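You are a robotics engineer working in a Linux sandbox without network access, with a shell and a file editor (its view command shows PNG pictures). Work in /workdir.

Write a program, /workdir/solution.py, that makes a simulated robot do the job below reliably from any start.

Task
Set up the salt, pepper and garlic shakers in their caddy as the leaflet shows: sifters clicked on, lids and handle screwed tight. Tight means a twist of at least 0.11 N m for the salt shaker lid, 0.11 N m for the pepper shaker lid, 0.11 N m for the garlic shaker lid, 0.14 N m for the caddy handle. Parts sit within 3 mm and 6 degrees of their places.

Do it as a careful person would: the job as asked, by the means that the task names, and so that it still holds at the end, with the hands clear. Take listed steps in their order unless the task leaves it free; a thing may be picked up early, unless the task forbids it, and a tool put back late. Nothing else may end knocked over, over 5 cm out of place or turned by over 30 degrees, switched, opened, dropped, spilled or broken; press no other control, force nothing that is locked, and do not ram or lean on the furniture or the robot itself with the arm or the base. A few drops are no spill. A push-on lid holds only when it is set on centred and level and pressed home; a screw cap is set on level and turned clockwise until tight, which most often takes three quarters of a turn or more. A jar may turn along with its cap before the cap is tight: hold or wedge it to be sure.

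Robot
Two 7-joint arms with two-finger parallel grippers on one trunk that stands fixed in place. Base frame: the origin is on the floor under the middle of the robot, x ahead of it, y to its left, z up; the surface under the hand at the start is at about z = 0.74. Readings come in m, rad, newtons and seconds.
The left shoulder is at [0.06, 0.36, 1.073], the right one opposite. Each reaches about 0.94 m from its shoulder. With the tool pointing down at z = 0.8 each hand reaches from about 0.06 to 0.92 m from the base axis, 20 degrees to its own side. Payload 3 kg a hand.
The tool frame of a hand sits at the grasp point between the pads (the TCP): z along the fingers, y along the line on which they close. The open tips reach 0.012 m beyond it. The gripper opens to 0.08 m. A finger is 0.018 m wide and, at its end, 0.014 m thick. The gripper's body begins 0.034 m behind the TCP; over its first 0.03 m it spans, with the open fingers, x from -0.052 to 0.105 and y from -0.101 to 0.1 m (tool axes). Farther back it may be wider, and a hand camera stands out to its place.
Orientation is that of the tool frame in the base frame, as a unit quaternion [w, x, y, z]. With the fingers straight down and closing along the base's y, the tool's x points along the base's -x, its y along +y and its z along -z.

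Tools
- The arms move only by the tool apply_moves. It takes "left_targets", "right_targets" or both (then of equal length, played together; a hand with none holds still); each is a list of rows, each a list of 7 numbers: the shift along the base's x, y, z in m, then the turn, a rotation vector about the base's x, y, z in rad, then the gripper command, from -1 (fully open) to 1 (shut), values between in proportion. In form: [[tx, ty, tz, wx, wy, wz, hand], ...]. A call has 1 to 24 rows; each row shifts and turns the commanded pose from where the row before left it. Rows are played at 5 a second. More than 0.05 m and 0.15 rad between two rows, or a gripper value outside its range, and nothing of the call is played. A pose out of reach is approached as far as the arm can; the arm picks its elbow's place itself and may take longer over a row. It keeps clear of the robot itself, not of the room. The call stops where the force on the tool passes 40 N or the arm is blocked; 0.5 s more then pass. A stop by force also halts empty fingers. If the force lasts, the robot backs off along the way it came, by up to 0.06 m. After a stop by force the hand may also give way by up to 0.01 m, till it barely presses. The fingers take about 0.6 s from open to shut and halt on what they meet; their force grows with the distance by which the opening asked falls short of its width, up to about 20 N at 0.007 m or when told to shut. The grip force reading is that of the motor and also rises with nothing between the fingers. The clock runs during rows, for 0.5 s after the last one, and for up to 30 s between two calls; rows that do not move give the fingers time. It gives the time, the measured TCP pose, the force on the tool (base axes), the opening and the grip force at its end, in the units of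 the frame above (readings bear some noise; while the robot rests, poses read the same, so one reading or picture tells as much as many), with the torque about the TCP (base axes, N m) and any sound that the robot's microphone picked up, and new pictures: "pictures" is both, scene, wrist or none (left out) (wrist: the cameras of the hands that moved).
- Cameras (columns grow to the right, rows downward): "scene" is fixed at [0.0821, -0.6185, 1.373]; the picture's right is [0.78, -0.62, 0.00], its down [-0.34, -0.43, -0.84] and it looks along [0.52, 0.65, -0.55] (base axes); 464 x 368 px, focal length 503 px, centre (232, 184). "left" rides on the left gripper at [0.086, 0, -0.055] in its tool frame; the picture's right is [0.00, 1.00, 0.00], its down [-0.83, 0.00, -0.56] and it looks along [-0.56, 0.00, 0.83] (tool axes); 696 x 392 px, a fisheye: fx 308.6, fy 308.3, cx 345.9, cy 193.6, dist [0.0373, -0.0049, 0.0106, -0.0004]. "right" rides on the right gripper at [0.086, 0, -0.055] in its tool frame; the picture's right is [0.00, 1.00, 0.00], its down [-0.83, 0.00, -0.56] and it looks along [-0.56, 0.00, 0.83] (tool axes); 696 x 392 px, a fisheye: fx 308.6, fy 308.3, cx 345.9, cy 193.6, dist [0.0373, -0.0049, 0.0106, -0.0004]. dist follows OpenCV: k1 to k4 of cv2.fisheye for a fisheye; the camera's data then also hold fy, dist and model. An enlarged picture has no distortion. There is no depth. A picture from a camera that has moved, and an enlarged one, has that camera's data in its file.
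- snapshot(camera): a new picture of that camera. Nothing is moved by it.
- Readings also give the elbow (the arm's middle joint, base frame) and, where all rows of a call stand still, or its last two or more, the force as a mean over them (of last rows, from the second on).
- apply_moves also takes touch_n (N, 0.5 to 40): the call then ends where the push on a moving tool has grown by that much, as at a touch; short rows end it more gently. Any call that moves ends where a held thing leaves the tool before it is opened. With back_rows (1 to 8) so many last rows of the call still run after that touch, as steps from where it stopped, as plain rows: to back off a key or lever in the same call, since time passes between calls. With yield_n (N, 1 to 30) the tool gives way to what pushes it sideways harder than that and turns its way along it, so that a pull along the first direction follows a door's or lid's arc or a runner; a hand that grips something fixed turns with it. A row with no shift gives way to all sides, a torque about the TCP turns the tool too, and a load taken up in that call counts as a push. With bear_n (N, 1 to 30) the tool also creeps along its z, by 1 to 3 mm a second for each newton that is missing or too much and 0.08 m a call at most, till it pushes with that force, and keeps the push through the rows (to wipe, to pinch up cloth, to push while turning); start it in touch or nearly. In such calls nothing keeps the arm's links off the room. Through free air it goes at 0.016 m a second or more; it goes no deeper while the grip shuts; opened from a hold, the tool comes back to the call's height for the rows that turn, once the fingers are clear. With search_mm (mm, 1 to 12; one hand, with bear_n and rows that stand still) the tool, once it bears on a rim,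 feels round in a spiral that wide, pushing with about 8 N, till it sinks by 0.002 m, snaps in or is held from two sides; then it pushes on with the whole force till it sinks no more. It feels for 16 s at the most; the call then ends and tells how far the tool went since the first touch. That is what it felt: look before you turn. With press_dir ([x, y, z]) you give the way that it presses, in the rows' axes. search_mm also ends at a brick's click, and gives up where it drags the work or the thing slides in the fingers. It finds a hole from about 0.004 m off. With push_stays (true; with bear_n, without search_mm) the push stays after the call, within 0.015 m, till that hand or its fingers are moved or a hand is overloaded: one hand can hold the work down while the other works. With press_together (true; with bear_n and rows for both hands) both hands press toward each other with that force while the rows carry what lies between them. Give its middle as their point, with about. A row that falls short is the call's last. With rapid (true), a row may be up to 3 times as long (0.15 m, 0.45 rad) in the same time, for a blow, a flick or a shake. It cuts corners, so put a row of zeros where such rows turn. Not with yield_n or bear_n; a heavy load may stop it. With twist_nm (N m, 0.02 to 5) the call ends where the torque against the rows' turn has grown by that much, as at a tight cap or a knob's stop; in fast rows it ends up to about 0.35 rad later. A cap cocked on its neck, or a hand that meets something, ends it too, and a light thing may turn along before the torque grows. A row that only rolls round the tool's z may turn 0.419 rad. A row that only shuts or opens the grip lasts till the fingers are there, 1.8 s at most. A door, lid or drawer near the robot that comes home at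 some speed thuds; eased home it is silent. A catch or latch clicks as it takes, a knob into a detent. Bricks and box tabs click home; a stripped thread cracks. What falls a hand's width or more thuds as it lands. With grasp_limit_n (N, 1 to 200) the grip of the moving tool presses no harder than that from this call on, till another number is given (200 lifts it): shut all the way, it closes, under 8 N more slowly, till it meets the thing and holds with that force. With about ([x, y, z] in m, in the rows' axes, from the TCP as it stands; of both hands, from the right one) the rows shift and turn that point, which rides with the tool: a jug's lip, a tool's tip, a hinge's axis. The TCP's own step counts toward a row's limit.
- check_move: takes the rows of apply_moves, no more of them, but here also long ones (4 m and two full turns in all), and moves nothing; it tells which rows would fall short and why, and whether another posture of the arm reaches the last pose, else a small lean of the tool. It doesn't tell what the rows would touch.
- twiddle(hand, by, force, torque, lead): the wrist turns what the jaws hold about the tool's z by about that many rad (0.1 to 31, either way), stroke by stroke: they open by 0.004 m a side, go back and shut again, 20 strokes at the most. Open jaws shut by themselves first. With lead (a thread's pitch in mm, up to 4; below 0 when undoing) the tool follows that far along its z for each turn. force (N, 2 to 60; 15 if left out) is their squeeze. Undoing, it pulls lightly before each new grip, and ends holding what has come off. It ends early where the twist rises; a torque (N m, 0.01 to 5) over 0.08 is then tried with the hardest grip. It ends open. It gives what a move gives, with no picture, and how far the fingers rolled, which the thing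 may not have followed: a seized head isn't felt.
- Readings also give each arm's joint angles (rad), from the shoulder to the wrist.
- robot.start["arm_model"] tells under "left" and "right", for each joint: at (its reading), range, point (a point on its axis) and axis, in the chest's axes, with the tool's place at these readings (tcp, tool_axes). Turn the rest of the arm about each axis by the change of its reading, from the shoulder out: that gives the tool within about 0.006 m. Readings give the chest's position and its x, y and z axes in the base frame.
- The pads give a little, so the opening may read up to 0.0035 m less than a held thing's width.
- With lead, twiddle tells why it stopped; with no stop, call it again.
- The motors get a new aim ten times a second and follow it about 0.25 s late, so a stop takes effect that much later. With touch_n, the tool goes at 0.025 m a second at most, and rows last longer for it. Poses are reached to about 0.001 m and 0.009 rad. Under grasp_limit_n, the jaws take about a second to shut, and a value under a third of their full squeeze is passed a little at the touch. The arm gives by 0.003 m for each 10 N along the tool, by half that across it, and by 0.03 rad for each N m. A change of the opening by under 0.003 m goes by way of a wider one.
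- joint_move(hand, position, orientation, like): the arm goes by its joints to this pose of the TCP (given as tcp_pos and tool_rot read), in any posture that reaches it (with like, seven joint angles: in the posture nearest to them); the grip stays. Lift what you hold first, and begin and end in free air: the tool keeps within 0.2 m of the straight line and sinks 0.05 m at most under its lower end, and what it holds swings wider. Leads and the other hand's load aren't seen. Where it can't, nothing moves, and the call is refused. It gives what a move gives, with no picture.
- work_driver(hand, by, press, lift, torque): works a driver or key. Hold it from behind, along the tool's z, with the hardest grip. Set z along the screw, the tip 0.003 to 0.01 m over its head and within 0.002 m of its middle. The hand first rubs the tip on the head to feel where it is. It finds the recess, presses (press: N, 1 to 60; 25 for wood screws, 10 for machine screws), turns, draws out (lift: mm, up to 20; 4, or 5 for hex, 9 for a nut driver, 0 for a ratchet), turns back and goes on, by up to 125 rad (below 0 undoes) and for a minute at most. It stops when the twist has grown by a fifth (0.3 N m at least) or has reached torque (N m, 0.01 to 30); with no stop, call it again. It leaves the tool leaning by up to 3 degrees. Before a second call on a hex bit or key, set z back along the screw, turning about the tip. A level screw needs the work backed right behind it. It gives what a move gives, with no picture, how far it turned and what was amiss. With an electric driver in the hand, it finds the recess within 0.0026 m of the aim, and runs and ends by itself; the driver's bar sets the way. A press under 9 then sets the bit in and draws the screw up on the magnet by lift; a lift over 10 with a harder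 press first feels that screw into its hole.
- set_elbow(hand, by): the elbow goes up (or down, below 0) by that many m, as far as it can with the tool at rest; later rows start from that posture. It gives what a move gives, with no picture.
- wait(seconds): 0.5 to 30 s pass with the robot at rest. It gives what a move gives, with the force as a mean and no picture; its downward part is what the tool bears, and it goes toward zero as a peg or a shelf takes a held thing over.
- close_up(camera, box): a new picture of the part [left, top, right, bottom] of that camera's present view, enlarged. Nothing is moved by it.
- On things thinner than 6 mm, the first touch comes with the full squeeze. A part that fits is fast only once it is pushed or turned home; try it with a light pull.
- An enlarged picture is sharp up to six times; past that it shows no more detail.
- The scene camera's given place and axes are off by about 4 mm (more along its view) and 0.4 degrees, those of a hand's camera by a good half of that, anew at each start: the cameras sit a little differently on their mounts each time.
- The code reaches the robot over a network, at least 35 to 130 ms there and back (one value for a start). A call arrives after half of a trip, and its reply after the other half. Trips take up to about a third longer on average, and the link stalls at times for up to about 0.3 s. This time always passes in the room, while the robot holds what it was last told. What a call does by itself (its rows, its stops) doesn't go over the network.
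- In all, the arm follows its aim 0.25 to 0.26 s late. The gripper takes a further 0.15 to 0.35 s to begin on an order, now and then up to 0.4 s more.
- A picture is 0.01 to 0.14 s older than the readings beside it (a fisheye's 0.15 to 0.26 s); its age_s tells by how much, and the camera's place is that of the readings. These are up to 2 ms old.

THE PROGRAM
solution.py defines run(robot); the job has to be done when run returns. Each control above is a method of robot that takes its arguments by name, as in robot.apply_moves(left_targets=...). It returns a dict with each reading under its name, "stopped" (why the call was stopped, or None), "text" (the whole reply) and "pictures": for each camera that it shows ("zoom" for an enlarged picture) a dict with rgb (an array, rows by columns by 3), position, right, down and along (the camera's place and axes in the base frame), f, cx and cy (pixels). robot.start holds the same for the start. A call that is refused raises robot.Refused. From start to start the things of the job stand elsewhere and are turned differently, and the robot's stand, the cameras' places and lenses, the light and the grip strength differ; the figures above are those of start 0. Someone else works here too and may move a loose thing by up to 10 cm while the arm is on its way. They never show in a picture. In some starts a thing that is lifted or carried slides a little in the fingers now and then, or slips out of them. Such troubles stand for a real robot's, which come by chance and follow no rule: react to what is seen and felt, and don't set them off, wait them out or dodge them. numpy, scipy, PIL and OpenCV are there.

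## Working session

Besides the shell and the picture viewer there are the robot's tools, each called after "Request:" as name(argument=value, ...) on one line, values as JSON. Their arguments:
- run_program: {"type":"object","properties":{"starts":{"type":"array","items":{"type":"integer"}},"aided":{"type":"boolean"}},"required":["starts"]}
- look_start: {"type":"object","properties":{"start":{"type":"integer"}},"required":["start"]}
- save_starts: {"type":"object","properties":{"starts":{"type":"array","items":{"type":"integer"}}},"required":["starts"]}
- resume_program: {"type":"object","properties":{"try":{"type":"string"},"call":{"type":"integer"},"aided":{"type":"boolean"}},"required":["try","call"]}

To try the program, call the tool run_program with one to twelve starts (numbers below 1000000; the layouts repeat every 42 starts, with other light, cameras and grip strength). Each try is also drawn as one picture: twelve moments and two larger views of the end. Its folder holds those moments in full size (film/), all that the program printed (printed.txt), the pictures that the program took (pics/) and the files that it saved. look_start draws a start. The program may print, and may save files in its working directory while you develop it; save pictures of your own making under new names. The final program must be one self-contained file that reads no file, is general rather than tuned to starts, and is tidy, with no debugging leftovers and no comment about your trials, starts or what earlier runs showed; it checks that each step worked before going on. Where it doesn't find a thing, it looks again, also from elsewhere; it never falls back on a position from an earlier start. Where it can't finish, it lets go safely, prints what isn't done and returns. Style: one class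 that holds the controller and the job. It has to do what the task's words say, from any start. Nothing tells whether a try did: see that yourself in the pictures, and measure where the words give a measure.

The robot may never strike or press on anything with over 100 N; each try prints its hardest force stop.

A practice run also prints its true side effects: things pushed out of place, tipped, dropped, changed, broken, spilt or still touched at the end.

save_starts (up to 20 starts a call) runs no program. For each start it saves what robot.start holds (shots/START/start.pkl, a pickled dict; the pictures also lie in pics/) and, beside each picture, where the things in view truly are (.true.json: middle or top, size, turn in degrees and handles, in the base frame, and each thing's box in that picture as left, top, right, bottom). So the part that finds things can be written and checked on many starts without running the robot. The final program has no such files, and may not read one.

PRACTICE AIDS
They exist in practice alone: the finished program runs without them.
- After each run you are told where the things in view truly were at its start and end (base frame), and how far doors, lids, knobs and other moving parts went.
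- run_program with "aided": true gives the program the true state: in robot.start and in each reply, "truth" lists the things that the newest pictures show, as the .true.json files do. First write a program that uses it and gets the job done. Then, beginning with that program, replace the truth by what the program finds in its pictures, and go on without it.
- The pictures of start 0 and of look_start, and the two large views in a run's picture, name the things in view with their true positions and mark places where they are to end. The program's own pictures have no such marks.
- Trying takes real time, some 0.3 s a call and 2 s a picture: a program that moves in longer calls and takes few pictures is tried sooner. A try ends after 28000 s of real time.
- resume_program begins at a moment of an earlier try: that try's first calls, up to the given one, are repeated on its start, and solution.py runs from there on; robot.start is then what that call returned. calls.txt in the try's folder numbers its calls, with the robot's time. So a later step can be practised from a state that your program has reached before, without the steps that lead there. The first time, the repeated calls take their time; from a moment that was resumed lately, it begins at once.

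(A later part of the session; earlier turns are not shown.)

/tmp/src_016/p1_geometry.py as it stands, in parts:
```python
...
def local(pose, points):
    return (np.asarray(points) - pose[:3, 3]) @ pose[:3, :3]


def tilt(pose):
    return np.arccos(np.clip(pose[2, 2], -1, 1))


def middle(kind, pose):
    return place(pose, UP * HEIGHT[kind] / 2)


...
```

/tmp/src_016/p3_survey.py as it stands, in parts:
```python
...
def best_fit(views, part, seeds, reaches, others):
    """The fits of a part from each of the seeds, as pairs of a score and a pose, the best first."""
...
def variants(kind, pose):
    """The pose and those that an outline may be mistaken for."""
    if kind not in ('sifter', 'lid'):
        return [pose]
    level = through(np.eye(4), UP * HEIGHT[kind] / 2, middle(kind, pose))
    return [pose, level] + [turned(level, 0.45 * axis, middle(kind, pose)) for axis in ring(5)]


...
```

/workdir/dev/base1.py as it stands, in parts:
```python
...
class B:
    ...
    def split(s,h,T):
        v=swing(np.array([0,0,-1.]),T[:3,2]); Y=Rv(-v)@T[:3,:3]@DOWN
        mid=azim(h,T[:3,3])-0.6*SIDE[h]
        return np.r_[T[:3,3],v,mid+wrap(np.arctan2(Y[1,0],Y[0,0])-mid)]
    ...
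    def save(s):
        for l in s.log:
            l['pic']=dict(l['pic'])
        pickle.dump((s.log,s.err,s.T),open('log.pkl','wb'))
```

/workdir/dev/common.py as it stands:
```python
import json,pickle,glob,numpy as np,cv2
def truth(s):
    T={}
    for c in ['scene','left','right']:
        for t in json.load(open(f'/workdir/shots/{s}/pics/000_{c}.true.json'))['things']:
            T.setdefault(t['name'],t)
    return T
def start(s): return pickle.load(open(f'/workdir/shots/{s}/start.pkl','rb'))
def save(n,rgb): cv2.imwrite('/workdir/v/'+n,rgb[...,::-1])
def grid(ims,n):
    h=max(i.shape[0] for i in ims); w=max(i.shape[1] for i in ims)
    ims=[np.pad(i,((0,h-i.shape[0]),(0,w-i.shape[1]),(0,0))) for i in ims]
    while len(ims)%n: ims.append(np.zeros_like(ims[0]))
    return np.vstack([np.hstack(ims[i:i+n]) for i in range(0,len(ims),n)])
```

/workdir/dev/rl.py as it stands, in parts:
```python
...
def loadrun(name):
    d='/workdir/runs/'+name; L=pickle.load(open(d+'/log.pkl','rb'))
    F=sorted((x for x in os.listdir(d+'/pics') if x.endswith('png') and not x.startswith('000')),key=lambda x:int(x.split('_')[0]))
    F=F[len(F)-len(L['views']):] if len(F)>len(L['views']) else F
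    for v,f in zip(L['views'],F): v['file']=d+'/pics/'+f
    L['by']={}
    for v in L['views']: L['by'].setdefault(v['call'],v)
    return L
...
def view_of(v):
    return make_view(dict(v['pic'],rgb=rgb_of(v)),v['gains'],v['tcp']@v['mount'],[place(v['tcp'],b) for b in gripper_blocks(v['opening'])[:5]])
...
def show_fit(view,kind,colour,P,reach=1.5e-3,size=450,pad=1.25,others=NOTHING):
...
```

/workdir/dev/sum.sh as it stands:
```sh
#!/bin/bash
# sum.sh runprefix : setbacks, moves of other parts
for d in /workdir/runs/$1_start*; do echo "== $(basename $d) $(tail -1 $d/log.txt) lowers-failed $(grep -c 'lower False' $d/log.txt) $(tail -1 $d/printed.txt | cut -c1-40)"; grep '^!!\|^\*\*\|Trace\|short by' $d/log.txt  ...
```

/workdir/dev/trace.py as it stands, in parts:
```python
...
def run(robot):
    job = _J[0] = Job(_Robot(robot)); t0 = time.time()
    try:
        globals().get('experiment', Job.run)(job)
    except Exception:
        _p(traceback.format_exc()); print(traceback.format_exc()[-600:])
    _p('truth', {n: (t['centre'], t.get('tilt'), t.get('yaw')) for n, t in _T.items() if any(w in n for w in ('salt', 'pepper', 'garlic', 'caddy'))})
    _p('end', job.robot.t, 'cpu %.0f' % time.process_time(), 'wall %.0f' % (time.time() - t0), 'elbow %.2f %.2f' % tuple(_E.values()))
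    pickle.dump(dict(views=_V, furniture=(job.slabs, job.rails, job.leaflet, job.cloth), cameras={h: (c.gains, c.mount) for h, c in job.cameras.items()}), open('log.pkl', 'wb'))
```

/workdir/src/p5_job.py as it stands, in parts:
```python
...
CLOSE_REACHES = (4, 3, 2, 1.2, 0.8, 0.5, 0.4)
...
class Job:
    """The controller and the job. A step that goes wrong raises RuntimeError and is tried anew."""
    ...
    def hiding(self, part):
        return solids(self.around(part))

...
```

Request:
run_program(starts=[97,98,99,101,102,103,104,105,106,107,108,110], aided=true)

```text
start 97: the program ran to its end; ended at 731 s after 281 calls; force stops 0; side effects: none; picture: runs/019_start97/film.png
truly, at the start (base frame, m): iron caddy middle [0.63, 0.075, 0.762], turned -90.0 degrees; salt shaker middle [0.476, 0.236, 0.786], turned -123.0 degrees; pepper shaker middle [0.597, 0.374, 0.792], turned 43.0 degrees; garlic shaker middle [0.768, 0.101, 0.786], turned -112.0 degrees; salt sifter middle [0.505, 0.058, 0.745], turned 110.0 degrees; salt shaker lid middle [0.492, -0.219, 0.753], turned 62.0 degrees; pepper sifter middle [0.517, 0.124, 0.745], turned -123.0 degrees; pepper shaker lid middle [0.785, -0.169, 0.762], turned -166.0 degrees; garlic sifter middle [0.756, -0.016, 0.745], turned -168.0 degrees; garlic shaker lid middle [0.592, -0.153, 0.762], turned -113.0 degrees; caddy handle middle [0.695, -0.176, 0.81], turned 123.0 degrees; shaker lid board middle [0.679, -0.158, 0.759], turned -89.0 degrees; shaker jar board middle [0.675, 0.293, 0.759], turned -88.0 degrees; orange t-shirt middle [0.776, -0.383, 0.772], its own corners (two of the hem, then the upper outer ends) [[0.769, -0.304, 0.741], [0.778, -0.376, 0.741], [0.676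, -0.432, 0.741], [0.851, -0.328, 0.741]], the middle of its top edge [0.751, -0.467, 0.745], 20% lying open; teal towel middle [0.735, 0.502, 0.765], its own corners [[0.858, 0.478, 0.744], [0.762, 0.512, 0.741], [0.608, 0.552, 0.741], [0.758, 0.578, 0.741]], 19% lying open
truly, at the end (base frame, m): iron caddy middle [0.63, 0.075, 0.762], turned -90.0 degrees; salt shaker middle [0.621, 0.146, 0.797], turned -90.0 degrees; pepper shaker middle [0.621, 0.075, 0.797], turned 0.0 degrees; garlic shaker middle [0.621, 0.002, 0.797], turned -179.0 degrees; salt shaker lid middle [0.621, 0.146, 0.836], turned -122.0 degrees; pepper sifter middle [0.621, 0.075, 0.84], turned 155.0 degrees; pepper shaker lid middle [0.621, 0.075, 0.836], turned -64.0 degrees; garlic sifter middle [0.621, 0.002, 0.84], turned 174.0 degrees; garlic shaker lid middle [0.621, 0.002, 0.836], turned 54.0 degrees; caddy handle middle [0.681, 0.075, 0.832], turned -136.0 degrees
The shakers are in the caddy, the sifters are on, and the lids and the handle are tight.

start 98: the program ran to its end; ended at 641 s after 239 calls; force stops 0; side effects: none; picture: runs/019_start98/film.png
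truly, at the start (base frame, m): iron caddy middle [0.621, 0.133, 0.762], turned -95.0 degrees; salt shaker middle [0.532, 0.321, 0.795], turned -81.0 degrees; pepper shaker middle [0.604, 0.342, 0.795], turned -33.0 degrees; garlic shaker middle [0.479, 0.119, 0.786], turned -82.0 degrees; salt sifter middle [0.419, -0.102, 0.745], turned -116.0 degrees; salt shaker lid middle [0.498, 0.213, 0.753], turned -79.0 degrees; pepper sifter middle [0.668, -0.191, 0.754], turned 58.0 degrees; pepper shaker lid middle [0.775, -0.04, 0.762], turned -170.0 degrees; garlic sifter middle [0.567, -0.054, 0.754], turned 159.0 degrees; garlic shaker lid middle [0.832, -0.195, 0.753], turned -82.0 degrees; caddy handle middle [0.68, -0.109, 0.81], turned 150.0 degrees; shaker jar board middle [0.663, 0.336, 0.759], turned -86.0 degrees; shaker lid board middle [0.67, -0.097, 0.759], turned -90.0 degrees; orange t-shirt middle [0.776, -0.333, 0.772], its own corners (two of the hem, then the upper outer ends) [[0.769, -0.254, 0.741], [0.778, -0.326, 0.741], [0.676, -0.381, 0.741], [0.851, -0.278, 0.741]], the middle of its top edge [0.752, -0.417, 0.745], 20% lying open; teal towel middle [0.734, 0.553, 0.765], its own corners [[0.858, 0.528, 0.744], [0.761, 0.562, 0.741], [0.608, 0.602, 0.741], [0.757, 0.628, 0.741]], 19% lying open
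truly, at the end (base frame, m): iron caddy middle [0.621, 0.133, 0.762], turned -95.0 degrees; salt shaker middle [0.619, 0.205, 0.797], turned -95.0 degrees; pepper shaker middle [0.612, 0.134, 0.797], turned -96.0 degrees; garlic shaker middle [0.605, 0.062, 0.797], turned 175.0 degrees; salt shaker lid middle [0.619, 0.205, 0.836], turned 16.0 degrees; pepper shaker lid middle [0.612, 0.134, 0.836], turned 99.0 degrees; garlic shaker lid middle [0.605, 0.062, 0.836], turned 82.0 degrees; caddy handle middle [0.672, 0.128, 0.832], turned 159.0 degrees; shaker jar board middle [0.663, 0.336, 0.759], turned -86.0 degrees
The shakers are in the caddy, the sifters are on, and the lids and the handle are tight.

start 99: the program ran to its end; ended at 681 s after 254 calls; force stops 0; side effects: none; picture: runs/019_start99/film.png
truly, at the start (base frame, m): iron caddy middle [0.556, 0.062, 0.762], turned 176.0 degrees; salt shaker middle [0.609, 0.221, 0.795], turned 118.0 degrees; pepper shaker middle [0.489, 0.196, 0.786], turned 172.0 degrees; garlic shaker middle [0.388, 0.256, 0.786], turned 175.0 degrees; salt sifter middle [0.774, -0.037, 0.745], turned -68.0 degrees; salt shaker lid middle [0.689, -0.263, 0.762], turned -3.0 degrees; pepper sifter middle [0.474, -0.195, 0.745], turned 3.0 degrees; pepper shaker lid middle [0.727, 0.095, 0.753], turned 81.0 degrees; garlic sifter middle [0.628, -0.09, 0.752], turned 14.0 degrees; garlic shaker lid middle [0.533, -0.107, 0.759], turned -8.0 degrees; caddy handle middle [0.668, -0.186, 0.81], turned -109.0 degrees; shaker lid board middle [0.67, -0.197, 0.759], turned -90.0 degrees; shaker jar board middle [0.673, 0.234, 0.759], turned -92.0 degrees; orange t-shirt middle [0.776, -0.433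, 0.772], its own corners (two of the hem, then the upper outer ends) [[0.769, -0.354, 0.741], [0.778, -0.426, 0.741], [0.676, -0.481, 0.741], [0.851, -0.378, 0.741]], the middle of its top edge [0.752, -0.517, 0.745], 20% lying open; teal towel middle [0.734, 0.453, 0.765], its own corners [[0.858, 0.428, 0.744], [0.761, 0.462, 0.741], [0.608, 0.502, 0.741], [0.758, 0.528, 0.741]], 19% lying open; seasoning leaflet middle [0.927, -0.021, 0.873], turned -91.0 degrees
truly, at the end (base frame, m): iron caddy middle [0.555, 0.061, 0.762], turned 175.0 degrees; salt shaker middle [0.628, 0.064, 0.797], turned -6.0 degrees; pepper shaker middle [0.556, 0.07, 0.797], turned 174.0 degrees; garlic shaker middle [0.485, 0.076, 0.797], turned 85.0 degrees; salt shaker lid middle [0.628, 0.064, 0.836], turned -166.0 degrees; pepper shaker lid middle [0.556, 0.07, 0.836], turned -106.0 degrees; garlic shaker lid middle [0.485, 0.076, 0.836], turned -175.0 degrees; caddy handle middle [0.551, 0.01, 0.832], turned -104.0 degrees
The shakers are in the caddy, the sifters are on, and the lids and the handle are tight.

start 101: the program ran to its end; ended at 798 s after 223 calls; force stops 0; side effects: none; picture: runs/019_start101/film.png
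truly, at the start (base frame, m): iron caddy middle [0.683, 0.03, 0.762], turned -90.0 degrees; salt shaker middle [0.557, 0.092, 0.786], turned -171.0 degrees; pepper shaker middle [0.824, 0.022, 0.786], turned 159.0 degrees; garlic shaker middle [0.773, 0.262, 0.795], turned -96.0 degrees; salt sifter middle [0.69, -0.277, 0.754], turned -74.0 degrees; salt shaker lid middle [0.694, -0.203, 0.762], turned -20.0 degrees; pepper sifter middle [0.547, 0.002, 0.745], turned 18.0 degrees; pepper shaker lid middle [0.546, -0.151, 0.753], turned -63.0 degrees; garlic sifter middle [0.63, -0.203, 0.754], turned -76.0 degrees; garlic shaker lid middle [0.886, -0.263, 0.753], turned 41.0 degrees; caddy handle middle [0.797, -0.055, 0.801], turned 137.0 degrees; shaker lid board middle [0.72, -0.197, 0.759], turned -90.0 degrees; shaker jar board middle [0.724, 0.231, 0.759], turned -90.0 degrees; orange t-shirt middle [0.826, -0.433, 0.772], its own corners (two of the hem, then the upper outer ends) [[0.819, -0.354, 0.741], [0.828, -0.426, 0.741], [0.726, -0.482, 0.741], [0.901, -0.378, 0.741]], the middle of its top edge [0.801, -0.517, 0.745], 20% lying open; teal towel middle [0.785, 0.452, 0.765], its own corners [[0.908, 0.428, 0.744], [0.812, 0.462, 0.741], [0.658, 0.502, 0.741], [0.808, 0.528, 0.741]], 19% lying open
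truly, at the end (base frame, m): iron caddy middle [0.683, 0.03, 0.762], turned -90.0 degrees; salt shaker middle [0.674, 0.101, 0.797], turned -179.0 degrees; pepper shaker middle [0.824, 0.022, 0.786], turned 159.0 degrees; garlic shaker middle [0.773, 0.262, 0.795], turned -96.0 degrees; salt sifter middle [0.69, -0.277, 0.754], turned -74.0 degrees; salt shaker lid middle [0.694, -0.203, 0.762], turned -20.0 degrees; pepper sifter middle [0.547, 0.002, 0.745], turned 18.0 degrees; pepper shaker lid middle [0.546, -0.151, 0.753], turned -63.0 degrees; garlic sifter middle [0.63, -0.203, 0.754], turned -76.0 degrees; garlic shaker lid middle [0.886, -0.263, 0.753], turned 41.0 degrees; caddy handle middle [0.797, -0.055, 0.801], turned 137.0 degrees
Not done: pepper shaker, garlic shaker, salt sifter, pepper sifter, garlic sifter, salt shaker lid, pepper shaker lid, garlic shaker lid, caddy handle. Last setback: the pepper shaker is not where it was.

start 102: the program ran to its end; ended at 661 s after 244 calls; force stops 0; side effects: none; picture: runs/019_start102/film.png
truly, at the start (base frame, m): iron caddy middle [0.624, 0.14, 0.762], turned -90.0 degrees; salt shaker middle [0.669, 0.369, 0.795], turned -72.0 degrees; pepper shaker middle [0.782, 0.134, 0.786], turned -6.0 degrees; garlic shaker middle [0.757, 0.238, 0.79], turned -141.0 degrees; salt sifter middle [0.412, -0.069, 0.745], turned -137.0 degrees; salt shaker lid middle [0.785, 0.064, 0.753], turned -120.0 degrees; pepper sifter middle [0.862, -0.143, 0.745], turned 5.0 degrees; pepper shaker lid middle [0.506, 0.065, 0.753], turned -48.0 degrees; garlic sifter middle [0.642, -0.082, 0.754], turned -112.0 degrees; garlic shaker lid middle [0.478, 0.17, 0.753], turned -79.0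 degrees; caddy handle middle [0.636, -0.171, 0.81], turned 38.0 degrees; shaker lid board middle [0.67, -0.097, 0.759], turned -90.0 degrees; orange t-shirt middle [0.776, -0.333, 0.772], its own corners (two of the hem, then the upper outer ends) [[0.769, -0.254, 0.741], [0.778, -0.326, 0.741], [0.676, -0.381, 0.741], [0.851, -0.278, 0.741]], the middle of its top edge [0.752, -0.417, 0.745], 20% lying open; shaker jar board middle [0.653, 0.331, 0.759], turned -88.0 degrees
truly, at the end (base frame, m): iron caddy middle [0.624, 0.14, 0.762], turned -90.0 degrees; salt shaker middle [0.614, 0.212, 0.797], turned -90.0 degrees; pepper shaker middle [0.615, 0.14, 0.797], turned 1.0 degrees; garlic shaker middle [0.615, 0.067, 0.797], turned -91.0 degrees; salt shaker lid middle [0.614, 0.212, 0.836], turned -29.0 degrees; pepper shaker lid middle [0.615, 0.14, 0.836], turned 46.0 degrees; garlic shaker lid middle [0.615, 0.067, 0.836], turned 30.0 degrees; caddy handle middle [0.675, 0.14, 0.832], turned 39.0 degrees; shaker jar board middle [0.653, 0.331, 0.759], turned -88.0 degrees
The shakers are in the caddy, the sifters are on, and the lids and the handle are tight.

start 103: the program ran to its end; ended at 830 s after 310 calls; force stops 0; side effects: none; picture: runs/019_start103/film.png
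truly, at the start (base frame, m): iron caddy middle [0.64, 0.129, 0.762], turned 179.0 degrees; salt shaker middle [0.754, 0.383, 0.79], turned -65.0 degrees; pepper shaker middle [0.638, 0.42, 0.763], turned 21.0 degrees; garlic shaker middle [0.668, 0.265, 0.795], turned -43.0 degrees; salt sifter middle [0.799, 0.182, 0.745], turned -76.0 degrees; salt shaker lid middle [0.517, -0.114, 0.753], turned 76.0 degrees; pepper sifter middle [0.523, -0.024, 0.745], turned -26.0 degrees; pepper shaker lid middle [0.476, 0.108, 0.753], turned 72.0 degrees; garlic sifter middle [0.794, -0.012, 0.745], turned -64.0 degrees; garlic shaker lid middle [0.64, -0.232, 0.762], turned 5.0 degrees; caddy handle middle [0.729, 0.02, 0.801], turned 72.0 degrees; shaker jar board middle [0.67, 0.29, 0.759], turned -90.0 degrees; shaker lid board middle [0.68, -0.16, 0.759], turned -94.0 degrees; teal towel middle [0.734, 0.503, 0.765], its own corners [[0.858, 0.478, 0.744], [0.761, 0.512, 0.741], [0.608, 0.552, 0.741], [0.758, 0.578, 0.741]], 19% lying open
truly, at the end (base frame, m): iron caddy middle [0.64, 0.129, 0.762], turned 179.0 degrees; salt shaker middle [0.711, 0.137, 0.797], turned 89.0 degrees; pepper shaker middle [0.641, 0.139, 0.797], turned -90.0 degrees; garlic shaker middle [0.568, 0.14, 0.797], turned 0.0 degrees; salt shaker lid middle [0.711, 0.137, 0.836], turned -100.0 degrees; pepper shaker lid middle [0.641, 0.139, 0.836], turned -111.0 degrees; garlic sifter middle [0.568, 0.14, 0.84], turned -64.0 degrees; garlic shaker lid middle [0.568, 0.14, 0.836], turned -170.0 degrees; caddy handle middle [0.639, 0.078, 0.832], turned 81.0 degrees
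The shakers are in the caddy, the sifters are on, and the lids and the handle are tight.

start 104: the program ran to its end; ended at 766 s after 292 calls; force stops 0; side effects: none; picture: runs/019_start104/film.png
truly, at the start (base frame, m): iron caddy middle [0.626, -0.004, 0.762], turned -93.0 degrees; salt shaker middle [0.789, 0.083, 0.786], turned 143.0 degrees; pepper shaker middle [0.658, 0.323, 0.763], turned -107.0 degrees; garlic shaker middle [0.653, 0.178, 0.795], turned 19.0 degrees; salt sifter middle [0.809, 0.014, 0.745], turned -72.0 degrees; salt shaker lid middle [0.635, -0.245, 0.762], turned -30.0 degrees; pepper sifter middle [0.512, -0.005, 0.745], turned -159.0 degrees; pepper shaker lid middle [0.587, -0.346, 0.762], turned -33.0 degrees; garlic sifter middle [0.661, -0.344, 0.754], turned -163.0 degrees; garlic shaker lid middle [0.742, -0.006, 0.753], turned 175.0 degrees; caddy handle middle [0.509, -0.203, 0.801], turned 23.0 degrees; shaker lid board middle [0.67, -0.247, 0.759], turned -90.0 degrees; shaker jar board middle [0.67, 0.19, 0.759], turned -90.0 degrees; teal towel middle [0.735, 0.402, 0.765], its own corners [[0.858, 0.378, 0.744], [0.762, 0.412, 0.741], [0.608, 0.452, 0.741], [0.758, 0.478, 0.741]], 19% lying open; orange t-shirt middle [0.776, -0.483, 0.772], its own corners (two of the hem, then the upper outer ends) [[0.769, -0.404, 0.741], [0.778, -0.476, 0.741], [0.676, -0.532, 0.741], [0.851, -0.428, 0.741]], the middle of its top edge [0.751, -0.567, 0.745], 20% lying open
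truly, at the end (base frame, m): iron caddy middle [0.626, -0.004, 0.762], turned -93.0 degrees; salt shaker middle [0.62, 0.069, 0.797], turned 86.0 degrees; pepper shaker middle [0.618, -0.004, 0.797], turned -92.0 degrees; garlic shaker middle [0.613, -0.076, 0.797], turned -3.0 degrees; salt sifter middle [0.62, 0.069, 0.84], turned -72.0 degrees; salt shaker lid middle [0.62, 0.069, 0.836], turned 153.0 degrees; pepper sifter middle [0.618, -0.004, 0.84], turned 116.0 degrees; pepper shaker lid middle [0.618, -0.004, 0.836], turned 173.0 degrees; garlic sifter middle [0.613, -0.076, 0.84], turned -47.0 degrees; garlic shaker lid middle [0.613, -0.076, 0.836], turned -63.0 degrees; caddy handle middle [0.677, -0.006, 0.832], turned 35.0 degrees
The shakers are in the caddy, the sifters are on, and the lids and the handle are tight.

start 105: the program ran to its end; ended at 672 s after 240 calls; force stops 0; side effects: none; picture: runs/019_start105/film.png
truly, at the start (base frame, m): iron caddy middle [0.549, 0.055, 0.762], turned 11.0 degrees; salt shaker middle [0.754, 0.055, 0.786], turned 162.0 degrees; pepper shaker middle [0.589, 0.26, 0.795], turned 5.0 degrees; garlic shaker middle [0.771, 0.131, 0.786], turned -147.0 degrees; salt sifter middle [0.564, -0.215, 0.754], turned -73.0 degrees; salt shaker lid middle [0.769, -0.277, 0.762], turned -4.0 degrees; pepper sifter middle [0.737, -0.135, 0.754], turned 84.0 degrees; pepper shaker lid middle [0.518, -0.148, 0.758], turned -96.0 degrees; garlic sifter middle [0.623, -0.124, 0.754], turned 28.0 degrees; garlic shaker lid middle [0.761, -0.203, 0.762], turned 44.0 degrees; caddy handle middle [0.629, -0.262, 0.81], turned -32.0 degrees; shaker jar board middle [0.655, 0.247, 0.759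], turned -92.0 degrees; shaker lid board middle [0.67, -0.197, 0.759], turned -90.0 degrees; orange t-shirt middle [0.776, -0.433, 0.772], its own corners (two of the hem, then the upper outer ends) [[0.769, -0.354, 0.741], [0.778, -0.426, 0.741], [0.676, -0.481, 0.741], [0.851, -0.378, 0.741]], the middle of its top edge [0.752, -0.517, 0.745], 20% lying open; seasoning leaflet middle [0.934, 0.035, 0.873], turned -93.0 degrees; teal towel middle [0.734, 0.453, 0.765], its own corners [[0.858, 0.428, 0.744], [0.761, 0.462, 0.741], [0.608, 0.502, 0.741], [0.758, 0.528, 0.741]], 19% lying open
truly, at the end (base frame, m): iron caddy middle [0.549, 0.055, 0.762], turned 11.0 degrees; salt shaker middle [0.479, 0.034, 0.797], turned -168.0 degrees; pepper shaker middle [0.551, 0.046, 0.797], turned 9.0 degrees; garlic shaker middle [0.622, 0.059, 0.797], turned -170.0 degrees; salt sifter middle [0.479, 0.034, 0.84], turned -51.0 degrees; salt shaker lid middle [0.479, 0.034, 0.836], turned 178.0 degrees; pepper sifter middle [0.551, 0.046, 0.84], turned 101.0 degrees; pepper shaker lid middle [0.551, 0.046, 0.836], turned 93.0 degrees; garlic sifter middle [0.622, 0.059, 0.84], turned 28.0 degrees; garlic shaker lid middle [0.622, 0.059, 0.836], turned -135.0 degrees; caddy handle middle [0.539, 0.105, 0.832], turned -29.0 degrees
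The shakers are in the caddy, the sifters are on, and the lids and the handle are tight.

start 106: the program ran to its end; ended at 898 s after 364 calls; force stops 0; side effects: none; picture: runs/019_start106/film.png
truly, at the start (base frame, m): iron caddy middle [0.68, 0.09, 0.762], turned -94.0 degrees; salt shaker middle [0.781, 0.305, 0.795], turned 128.0 degrees; pepper shaker middle [0.814, 0.155, 0.763], turned 5.0 degrees; garlic shaker middle [0.543, 0.178, 0.786], turned 174.0 degrees; salt sifter middle [0.556, -0.04, 0.745], turned -54.0 degrees; salt shaker lid middle [0.578, -0.217, 0.761], turned -175.0 degrees; pepper sifter middle [0.622, -0.158, 0.754], turned 98.0 degrees; pepper shaker lid middle [0.774, 0.101, 0.753], turned 5.0 degrees; garlic sifter middle [0.818, 0.009, 0.745], turned -125.0 degrees; garlic shaker lid middle [0.746, -0.184, 0.762], turned -122.0 degrees; caddy handle middle [0.748, -0.302, 0.801], turned -154.0 degrees; shaker jar board middle [0.726, 0.287, 0.759], turned -90.0 degrees; shaker lid board middle [0.72, -0.147, 0.759], turned -90.0 degrees; orange t-shirt middle [0.826, -0.383, 0.772], its own corners (two of the hem, then the upper outer ends) [[0.819, -0.304, 0.741], [0.828, -0.376, 0.741], [0.726, -0.432, 0.741], [0.901, -0.328, 0.741]], the middle of its top edge [0.801, -0.467, 0.745], 20% lying open; seasoning leaflet middle [0.976, 0.092, 0.873], turned -89.0 degrees
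truly, at the end (base frame, m): iron caddy middle [0.68, 0.09, 0.762], turned -95.0 degrees; salt shaker middle [0.676, 0.162, 0.797], turned 85.0 degrees; pepper shaker middle [0.67, 0.09, 0.797], turned -5.0 degrees; garlic shaker middle [0.665, 0.019, 0.797], turned 175.0 degrees; salt shaker lid middle [0.676, 0.162, 0.836], turned 97.0 degrees; pepper shaker lid middle [0.67, 0.09, 0.836], turned -109.0 degrees; garlic shaker lid middle [0.665, 0.019, 0.836], turned 52.0 degrees; caddy handle middle [0.73, 0.086, 0.832], turned -155.0 degrees
The shakers are in the caddy, the sifters are on, and the lids and the handle are tight.

start 107: the program ran to its end; ended at 645 s after 243 calls; force stops 0; side effects: none; picture: runs/019_start107/film.png
truly, at the start (base frame, m): iron caddy middle [0.669, 0.131, 0.762], turned 90.0 degrees; salt shaker middle [0.702, 0.439, 0.79], turned 23.0 degrees; pepper shaker middle [0.798, 0.116, 0.786], turned 68.0 degrees; garlic shaker middle [0.482, 0.202, 0.786], turned 8.0 degrees; salt sifter middle [0.778, -0.143, 0.754], turned 96.0 degrees; salt shaker lid middle [0.5, 0.048, 0.753], turned 164.0 degrees; pepper sifter middle [0.745, -0.033, 0.754], turned 49.0 degrees; pepper shaker lid middle [0.69, -0.142, 0.762], turned 28.0 degrees; garlic sifter middle [0.517, 0.126, 0.745], turned 10.0 degrees; garlic shaker lid middle [0.611, -0.101, 0.762], turned -155.0 degrees; caddy handle middle [0.507, -0.067, 0.801], turned -145.0 degrees; orange t-shirt middle [0.776, -0.333, 0.772], its own corners (two of the hem, then the upper outer ends) [[0.769, -0.254, 0.741], [0.778, -0.326, 0.741], [0.676, -0.381, 0.741], [0.851, -0.278, 0.741]], the middle of its top edge [0.752, -0.417, 0.745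], 20% lying open; shaker jar board middle [0.682, 0.343, 0.759], turned -101.0 degrees; shaker lid board middle [0.681, -0.103, 0.759], turned -87.0 degrees; teal towel middle [0.734, 0.553, 0.765], its own corners [[0.858, 0.528, 0.744], [0.761, 0.562, 0.741], [0.608, 0.602, 0.741], [0.757, 0.628, 0.741]], 19% lying open; seasoning leaflet middle [0.94, 0.125, 0.873], turned -90.0 degrees
truly, at the end (base frame, m): iron caddy middle [0.669, 0.131, 0.762], turned 90.0 degrees; salt shaker middle [0.678, 0.059, 0.797], turned -180.0 degrees; pepper shaker middle [0.678, 0.13, 0.797], turned -1.0 degrees; garlic shaker middle [0.679, 0.203, 0.797], turned 0.0 degrees; salt shaker lid middle [0.678, 0.059, 0.836], turned -15.0 degrees; pepper shaker lid middle [0.678, 0.13, 0.836], turned 157.0 degrees; garlic shaker lid middle [0.679, 0.203, 0.836], turned 16.0 degrees; caddy handle middle [0.618, 0.131, 0.832], turned -146.0 degrees
The shakers are in the caddy, the sifters are on, and the lids and the handle are tight.

start 108: the program ran to its end; ended at 687 s after 254 calls; force stops 0; side effects: none; picture: runs/019_start108/film.png
truly, at the start (base frame, m): iron caddy middle [0.63, 0.025, 0.762], turned -90.0 degrees; salt shaker middle [0.473, 0.08, 0.786], turned 48.0 degrees; pepper shaker middle [0.774, 0.097, 0.786], turned -156.0 degrees; garlic shaker middle [0.725, 0.337, 0.786], turned -59.0 degrees; salt sifter middle [0.505, -0.04, 0.745], turned 101.0 degrees; salt shaker lid middle [0.623, -0.282, 0.762], turned 1.0 degrees; pepper sifter middle [0.739, -0.008, 0.745], turned -99.0 degrees; pepper shaker lid middle [0.758, -0.094, 0.759], turned 134.0 degrees; garlic sifter middle [0.567, -0.127, 0.754], turned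 8.0 degrees; garlic shaker lid middle [0.556, -0.275, 0.762], turned -15.0 degrees; caddy handle middle [0.759, -0.223, 0.81], turned 25.0 degrees; shaker lid board middle [0.672, -0.205, 0.759], turned -92.0 degrees; orange t-shirt middle [0.776, -0.433, 0.772], its own corners (two of the hem, then the upper outer ends) [[0.769, -0.354, 0.741], [0.778, -0.426, 0.741], [0.676, -0.481, 0.741], [0.851, -0.378, 0.741]], the middle of its top edge [0.752, -0.517, 0.745], 20% lying open; shaker jar board middle [0.67, 0.24, 0.759], turned -90.0 degrees; teal towel middle [0.734, 0.453, 0.765], its own corners [[0.858, 0.428, 0.744], [0.761, 0.462, 0.741], [0.608, 0.502, 0.741], [0.758, 0.528, 0.741]], 19% lying open
truly, at the end (base frame, m): iron caddy middle [0.63, 0.025, 0.762], turned -90.0 degrees; salt shaker middle [0.622, 0.097, 0.797], turned 0.0 degrees; pepper shaker middle [0.62, 0.025, 0.797], turned 90.0 degrees; garlic shaker middle [0.622, -0.048, 0.797], turned -90.0 degrees; salt sifter middle [0.622, 0.097, 0.84], turned 13.0 degrees; salt shaker lid middle [0.622, 0.097, 0.836], turned -80.0 degrees; pepper sifter middle [0.62, 0.025, 0.84], turned 12.0 degrees; pepper shaker lid middle [0.62, 0.025, 0.836], turned -112.0 degrees; garlic sifter middle [0.622, -0.048, 0.84], turned -2.0 degrees; garlic shaker lid middle [0.622, -0.048, 0.836], turned -114.0 degrees; caddy handle middle [0.681, 0.025, 0.832], turned 28.0 degrees
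The shakers are in the caddy, the sifters are on, and the lids and the handle are tight.

start 110: the program ran to its end; ended at 761 s after 254 calls; force stops 0; side effects: none; picture: runs/019_start110/film.png
truly, at the start (base frame, m): iron caddy middle [0.641, -0.058, 0.762], turned -97.0 degrees; salt shaker middle [0.568, 0.141, 0.795], turned 165.0 degrees; pepper shaker middle [0.739, 0.222, 0.792], turned 138.0 degrees; garlic shaker middle [0.5, -0.065, 0.786], turned 83.0 degrees; salt sifter middle [0.802, -0.154, 0.745], turned 151.0 degrees; salt shaker lid middle [0.54, -0.315, 0.762], turned -152.0 degrees; pepper sifter middle [0.809, -0.061, 0.745], turned -170.0 degrees; pepper shaker lid middle [0.718, -0.321, 0.762], turned -112.0 degrees; garlic sifter middle [0.613, -0.32, 0.754], turned -157.0 degrees; garlic shaker lid middle [0.788, 0.007, 0.753], turned 46.0 degrees; caddy handle middle [0.639, -0.388, 0.81], turned 44.0 degrees; shaker lid board middle [0.673, -0.306, 0.759], turned -93.0 degrees; shaker jar board middle [0.669, 0.143, 0.759], turned -91.0 degrees
truly, at the end (base frame, m): iron caddy middle [0.641, -0.058, 0.762], turned -97.0 degrees; salt shaker middle [0.641, 0.014, 0.797], turned 172.0 degrees; pepper shaker middle [0.632, -0.058, 0.797], turned 84.0 degrees; garlic shaker middle [0.623, -0.129, 0.797], turned -7.0 degrees; salt sifter middle [0.641, 0.014, 0.84], turned 135.0 degrees; salt shaker lid middle [0.641, 0.014, 0.836], turned 28.0 degrees; pepper sifter middle [0.632, -0.058, 0.84], turned -80.0 degrees; pepper shaker lid middle [0.632, -0.058, 0.836], turned 73.0 degrees; garlic shaker lid middle [0.623, -0.129, 0.836], turned 73.0 degrees; caddy handle middle [0.691, -0.064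, 0.832], turned 47.0 degrees
The shakers are in the caddy, the sifters are on, and the lids and the handle are tight.
```

```bash
cd /workdir && dev/sum.sh 019 200
```

```text
== 019_start101 end 798.1 cpu 447 wall 1510 elbow 0.60 0.61 lowers-failed 0 Not done: pepper shaker, garlic shaker, 
!! #15 [49] inspect: the salt shaker is not where it was best 0.46
!! #21 [57] inspect: the salt shaker is not where it was best 0.09
!! #55 [156] inspect: the pepper shaker is not where it was best 0.34
!! #64 [196] inspect: the pepper shaker is not where it was best 0.31
!! #68 [208] inspect: the pepper shaker is not where it was best 0.11
!! #82 [262] inspect: the pepper shaker is not where it was best 0.34
!! #91 [301] inspect: the pepper shaker is not where it was best 0.34
!! #95 [312] inspect: the pepper shaker is not where it was best 0.12
!! #108 [363] inspect: the pepper shaker is not where it was best 0.34
!! #117 [401] inspect: the pepper shaker is not where it was best 0.31
!! #121 [412] inspect: the pepper shaker is not where it was best 0.11
!! #134 [464] inspect: the pepper shaker is not where it was best 0.33
!! #143 [499] inspect: the pepper shaker is not where it was best 0.33
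!! #147 [510] inspect: the pepper shaker is not where it was best 0.11
== 019_start102 end 661.3 cpu 124 wall 1246 elbow 0.38 0.52 lowers-failed 0 The shakers are in the caddy, the sifter
== 019_start103 end 829.8 cpu 224 wall 1576 elbow 0.37 0.47 lowers-failed 0 The shakers are in the caddy, the sifter
!! #110 [247] reach_for: the fingers met something beside the salt sifter best 0.00
!! #119 [268] reach_for: the fingers met something beside the salt sifter best 0.00
!! #128 [293] reach_for: the fingers met something beside the salt sifter best 0.00
!! #137 [319] reach_for: the fingers met something beside the salt sifter best 0.00
== 019_start104 end 765.9 cpu 160 wall 1433 elbow 0.54 0.41 lowers-failed 0 The shakers are in the caddy, the sifter
!! #53 [135] inspect: the pepper shaker is not where it was best 0.43
== 019_start105 end 671.7 cpu 128 wall 1231 elbow 0.37 0.39 lowers-failed 0 The shakers are in the caddy, the sifter
== 019_start106 end 898.3 cpu 199 wall 1696 elbow 0.51 0.66 lowers-failed 0 The shakers are in the caddy, the sifter
!! #248 [613] inspect: the caddy handle is not where it was best 0.43
!! #253 [624] inspect: the caddy handle is not where it was best 0.00
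!! #268 [648] inspect: the caddy handle is not where it was best 0.43
!! #271 [655] inspect: the caddy handle is not where it was best 0.06
!! #284 [678] inspect: the caddy handle is not where it was best 0.42
!! #289 [688] inspect: the caddy handle is not where it was best 0.09
!! #302 [711] inspect: the caddy handle is not where it was best 0.40
!! #305 [718] inspect: the caddy handle is not where it was best 0.04
   #325 [755] apply_m right p[0.7325, -0.0141, 1.0033] F[-0.3, 0.6, -0.7] M[0.02, -0.02, 0.02] w0.0291  right hand out of reach, approached as far as the arm can: row 12 (row 12: joint 1 at its end (1
!! #325 [755] go: the right hand did not arrive: None best 0.00
   #326 [756] apply_m right p[0.7339, -0.016, 1.0131] F[0.5, 0.1, -1.0] M[0.0, 0.01, -0.01] w0.0291  right hand out of reach, approached as far as the arm can: row 1 (row 1: joint 1 at its end (1 is a
== 019_start107 end 644.8 cpu 106 wall 1196 elbow 0.40 0.39 lowers-failed 0 The shakers are in the caddy, the sifter
== 019_start108 end 687.2 cpu 128 wall 1256 elbow 0.37 0.40 lowers-failed 0 The shakers are in the caddy, the sifter
!! #137 [269] pick: the fingers did not close on the salt shaker lid best 0.00
== 019_start110 end 760.9 cpu 200 wall 1534 elbow 0.39 0.39 lowers-failed 0 The shakers are in the caddy, the sifter
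!! #76 [198] pick: the fingers did not close on the salt sifter best 0.00
!! #82 [210] inspect: the salt sifter is not where it was best 0.00
== 019_start97 end 730.5 cpu 128 wall 1285 elbow 0.38 0.37 lowers-failed 0 The shakers are in the caddy, the sifter
** #162 moved garlic shaker lid [0.592, -0.153, 0.762] -> [0.602, -0.11, 0.762] tilt 0->0 (last seen #161)
** #162 moved caddy handle [0.695, -0.176, 0.81] -> [0.621, -0.223, 0.763] tilt 0->89 (last seen #161)
== 019_start98 end 640.5 cpu 107 wall 1217 elbow 0.36 0.41 lowers-failed 0 The shakers are in the caddy, the sifter
== 019_start99 end 681.0 cpu 122 wall 1241 elbow 0.38 0.42 lowers-failed 0 The shakers are in the caddy, the sifter
!! #165 [344] inspect: the pepper shaker lid is not where it was best 0.44
```

```bash
cd /workdir && grep -n "^\*\* #162" -B22 -A3 runs/019_start97/log.txt | cut -c1-170 | tail -28; echo; grep -n "^!! #55 " -B12 runs/019_start101/log.txt | cut -c1-170
```

```text
140-  #143 lower True off(1.0 -0.7 -0.4)  
141-  #144 set_grip 0.0635  
142-  #146 refit True salt shaker at(621.7 147.2 797.0) t0.2 ERR(-0.3 -0.8 -0.0) tt0 ty-90.0 s0.56 
143-  #146 refit True salt shaker lid at(621.6 147.4 841.1) t1.2 ERR(-0.4 -0.6 1.1) tt0 ty58.0 s0.76 
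144-  #146 check_seated at(621.6 147.4 841.1) t1.2 ERR(-0.4 -0.6 1.1) tt0 ty58.0 misfit(0.2 0.4) True s0.76 
145-#146 [260] advance ======== salt shaker lid
146-  #146 plan_fastening left lean0 tw0.11 st0.513  
147-  #149 refit True salt shaker at(622.0 147.5 796.9) t0.1 ERR(0.0 -0.5 -0.1) tt0 ty-90.0 s0.61 
148-   #150 [265] apply_m left p[0.6213, 0.1479, 0.8517] F[-0.3, 0.7, 0.9] M[-0.03, 0.01, -0.04] w0.0515 
149-   #151 [266] apply_m left p[0.6222, 0.1467, 0.8439] F[0.1, 0.2, 0.8] M[-0.02, 0.03, 0.02] w0.0515 
150-  #151 reach_for off(0.2 -0.8 -0.7)  
151-   #152 [317] twiddle left p[0.6206, 0.1481, 0.8407] F[-0.6, 0.4, -0.6] M[0.0, 0.01, -0.02] w0.0644 the twist at the wrist rose to the torque asked for fingers rolled
152-  #154 refit True salt shaker at(621.0 146.2 797.2) t0.1 ERR(0.0 0.2 0.2) tt0 ty-90.0 s0.76 
153-  #154 refit True salt shaker lid at(621.1 146.5 836.5) t0.3 ERR(0.1 0.5 0.5) tt0 ty-122.0 s0.68 
154-  #154 check_seated at(621.1 146.5 836.5) t0.3 ERR(0.1 0.5 0.5) tt0 ty-122.0 misfit(0.2 -4.4) True s0.76 
155-  #154 fasten fast True s0.76 
156-#154 [318] advance ======== pepper shaker lid
157-  #154 plan pepper shaker lid c7.8 right seat_goals h17.5 lam-0 lean0 tw2.18 st0.669  6.8s
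158-#154 [318] approach pepper shaker lid
159-  #159 inspect at(781.2 -168.4 761.0) t28.3 ERR(-3.8 0.6 -1.0) tt0 ty-166.0 s0.75 
160-  #159 plan pepper shaker lid c11.6 right seat_goals h20.0 lam-23 lean7 tw2.08 st0.677  5.6s
161-  #161 inspect at(784.8 -169.0 762.5) t0.0 ERR(-0.2 0.0 0.5) tt0 ty-166.0 s0.81 
162:** #162 moved garlic shaker lid [0.592, -0.153, 0.762] -> [0.602, -0.11, 0.762] tilt 0->0 (last seen #161)
163:** #162 moved caddy handle [0.695, -0.176, 0.81] -> [0.621, -0.223, 0.763] tilt 0->89 (last seen #161)
164-   #162 [348] apply_m right p[0.7765, -0.1707, 0.7755] F[-0.5, 0.6, -0.3] M[-0.02, -0.01, 0.0] w0.0518 
165-   #163 [349] apply_m right p[0.7808, -0.1693, 0.7692] F[0.2, 0.0, 0.2] M[-0.02, -0.02, 0.02] w0.0518 
166-  #163 reach_for off(1.0 -0.5 0.2)  

55-  #47 lower True off(0.1 0.5 1.1)  
56-  #48 set_grip 0.0667  
57-  #50 refit True salt shaker at(674.3 100.9 796.8) t0.2 ERR(0.3 -0.1 -0.2) tt0 ty-179.0 s0.72 
58-  #50 check_seated at(674.3 100.9 796.8) t0.2 ERR(0.3 -0.1 -0.2) tt0 ty-179.0 misfit(0.4 0.8) True s0.72 
59-#50 [129] advance ======== pepper shaker
60-  #50 plan pepper shaker c11.9 right standing_goals h65.0 lam-53 lean53 tw0.97 st0.699  
61-  #50 plan garlic shaker lid c9.4 right standing_goals h28.4 lam-15 lean15 tw2.36 st0.704  4.0s
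62-  #50 plan garlic shaker lid c9.4 right standing_goals h28.4 lam-15 lean15 tw2.36 st0.704  4.3s
63-  #50 plan caddy handle c4.7 left standing_goals h108.5 lam23 lean22 tw0.77 st0.691  3.5s
64-  #50 plan caddy handle c5.0 right standing_goals h108.5 lam7 lean8 tw-1.19 st0.687  3.8s
65-#50 [129] approach pepper shaker
66-  #54 find pepper shaker LOST at(826.1 21.0 786.0) t0.0 ERR(2.1 -1.0 -0.0) tt0 ty159.0 s0.43 
67:!! #55 [156] inspect: the pepper shaker is not where it was best 0.34
```

```bash
cd /workdir && cat > dev/t49.py <<'E'
# t49.py run:call:name ... show the fit of a part in a logged view, from its believed pose and from truth
from rl import *
ims=[]
for a in sys.argv[1:]:
    run,c,name=a.split(':'); name=name.replace('_',' '); L=loadrun(run); v=L['by'][int(c)]; V=view_of(v)
    J=Job(SimpleNamespace(start={})); J.slabs,J.rails,J.leaflet,J.cloth=L['furniture']
    for p in J.parts: p.pose=v['parts'][p.name]
    p=next(p for p in J.parts if p.name==name); O=J.hiding(p)
    q,Q=best_fit([V],p,variants(p.kind,p.pose),(8,6,*CLOSE_REACHES),O)[0]
    t=v['truth'].get(name)
    print(a,round(q,2),'start err',((middle(p.kind,p.pose)-t['centre'])*1e3).round(1),'fit err',((middle(p.kind,Q)-t['centre'])*1e3).round(1),'tilt %.0f'%np.degrees(tilt(Q)),t['tilt'],'eye',(local(Q,V.eye)*1e3).round())
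    ims.append(show_fit(V,p.kind,p.colour,Q,size=400,pad=1.5,others=O))
save('a.png',grid(ims,4))
E
OMP_NUM_THREADS=1 python dev/t49.py 019_start101:15:salt_shaker 019_start101:55:pepper_shaker 019_start101:64:pepper_shaker 019_start104:53:pepper_shaker 019_start106:248:caddy_handle 019_start106:302:caddy_handle 019_start99:165:pepper_shaker_lid
```

```text
019_start101:15:salt_shaker 0.05 start err [ 58.7 -37.7  -0. ] fit err [ 55.2 -41.    7. ] tilt 7 0 eye [-89. -13. 174.]
019_start101:55:pepper_shaker 0.33 start err [ 2.1 -1.  -0. ] fit err [ 8.8  8.5 14. ] tilt 19 0 eye [ 11. -44. 261.]
019_start101:64:pepper_shaker 0.3 start err [ 1.4  0.7 -0. ] fit err [ 5.5  5.5 13.1] tilt 13 0 eye [-16.  27. 265.]
019_start104:53:pepper_shaker 0.0 start err [ 12.6 -54.3   1.9] fit err [ 16.5 -54.8   2.6] tilt 88 90 eye [   1. -141.  115.]
019_start106:248:caddy_handle 0.43 start err [0.4 1.8 0.5] fit err [-3.8  1.1  2.4] tilt 4 0 eye [ 87.  -3. 220.]
019_start106:302:caddy_handle 0.4 start err [-0.6 -1.4  0.5] fit err [ 0.3 -0.7 -0.7] tilt 0 0 eye [-97.  39. 219.]
019_start99:165:pepper_shaker_lid 0.0 start err [-51.5  24.    0.5] fit err [-51.5  24.    0.5] tilt 0 0 eye [ 43.  74. 143.]
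```

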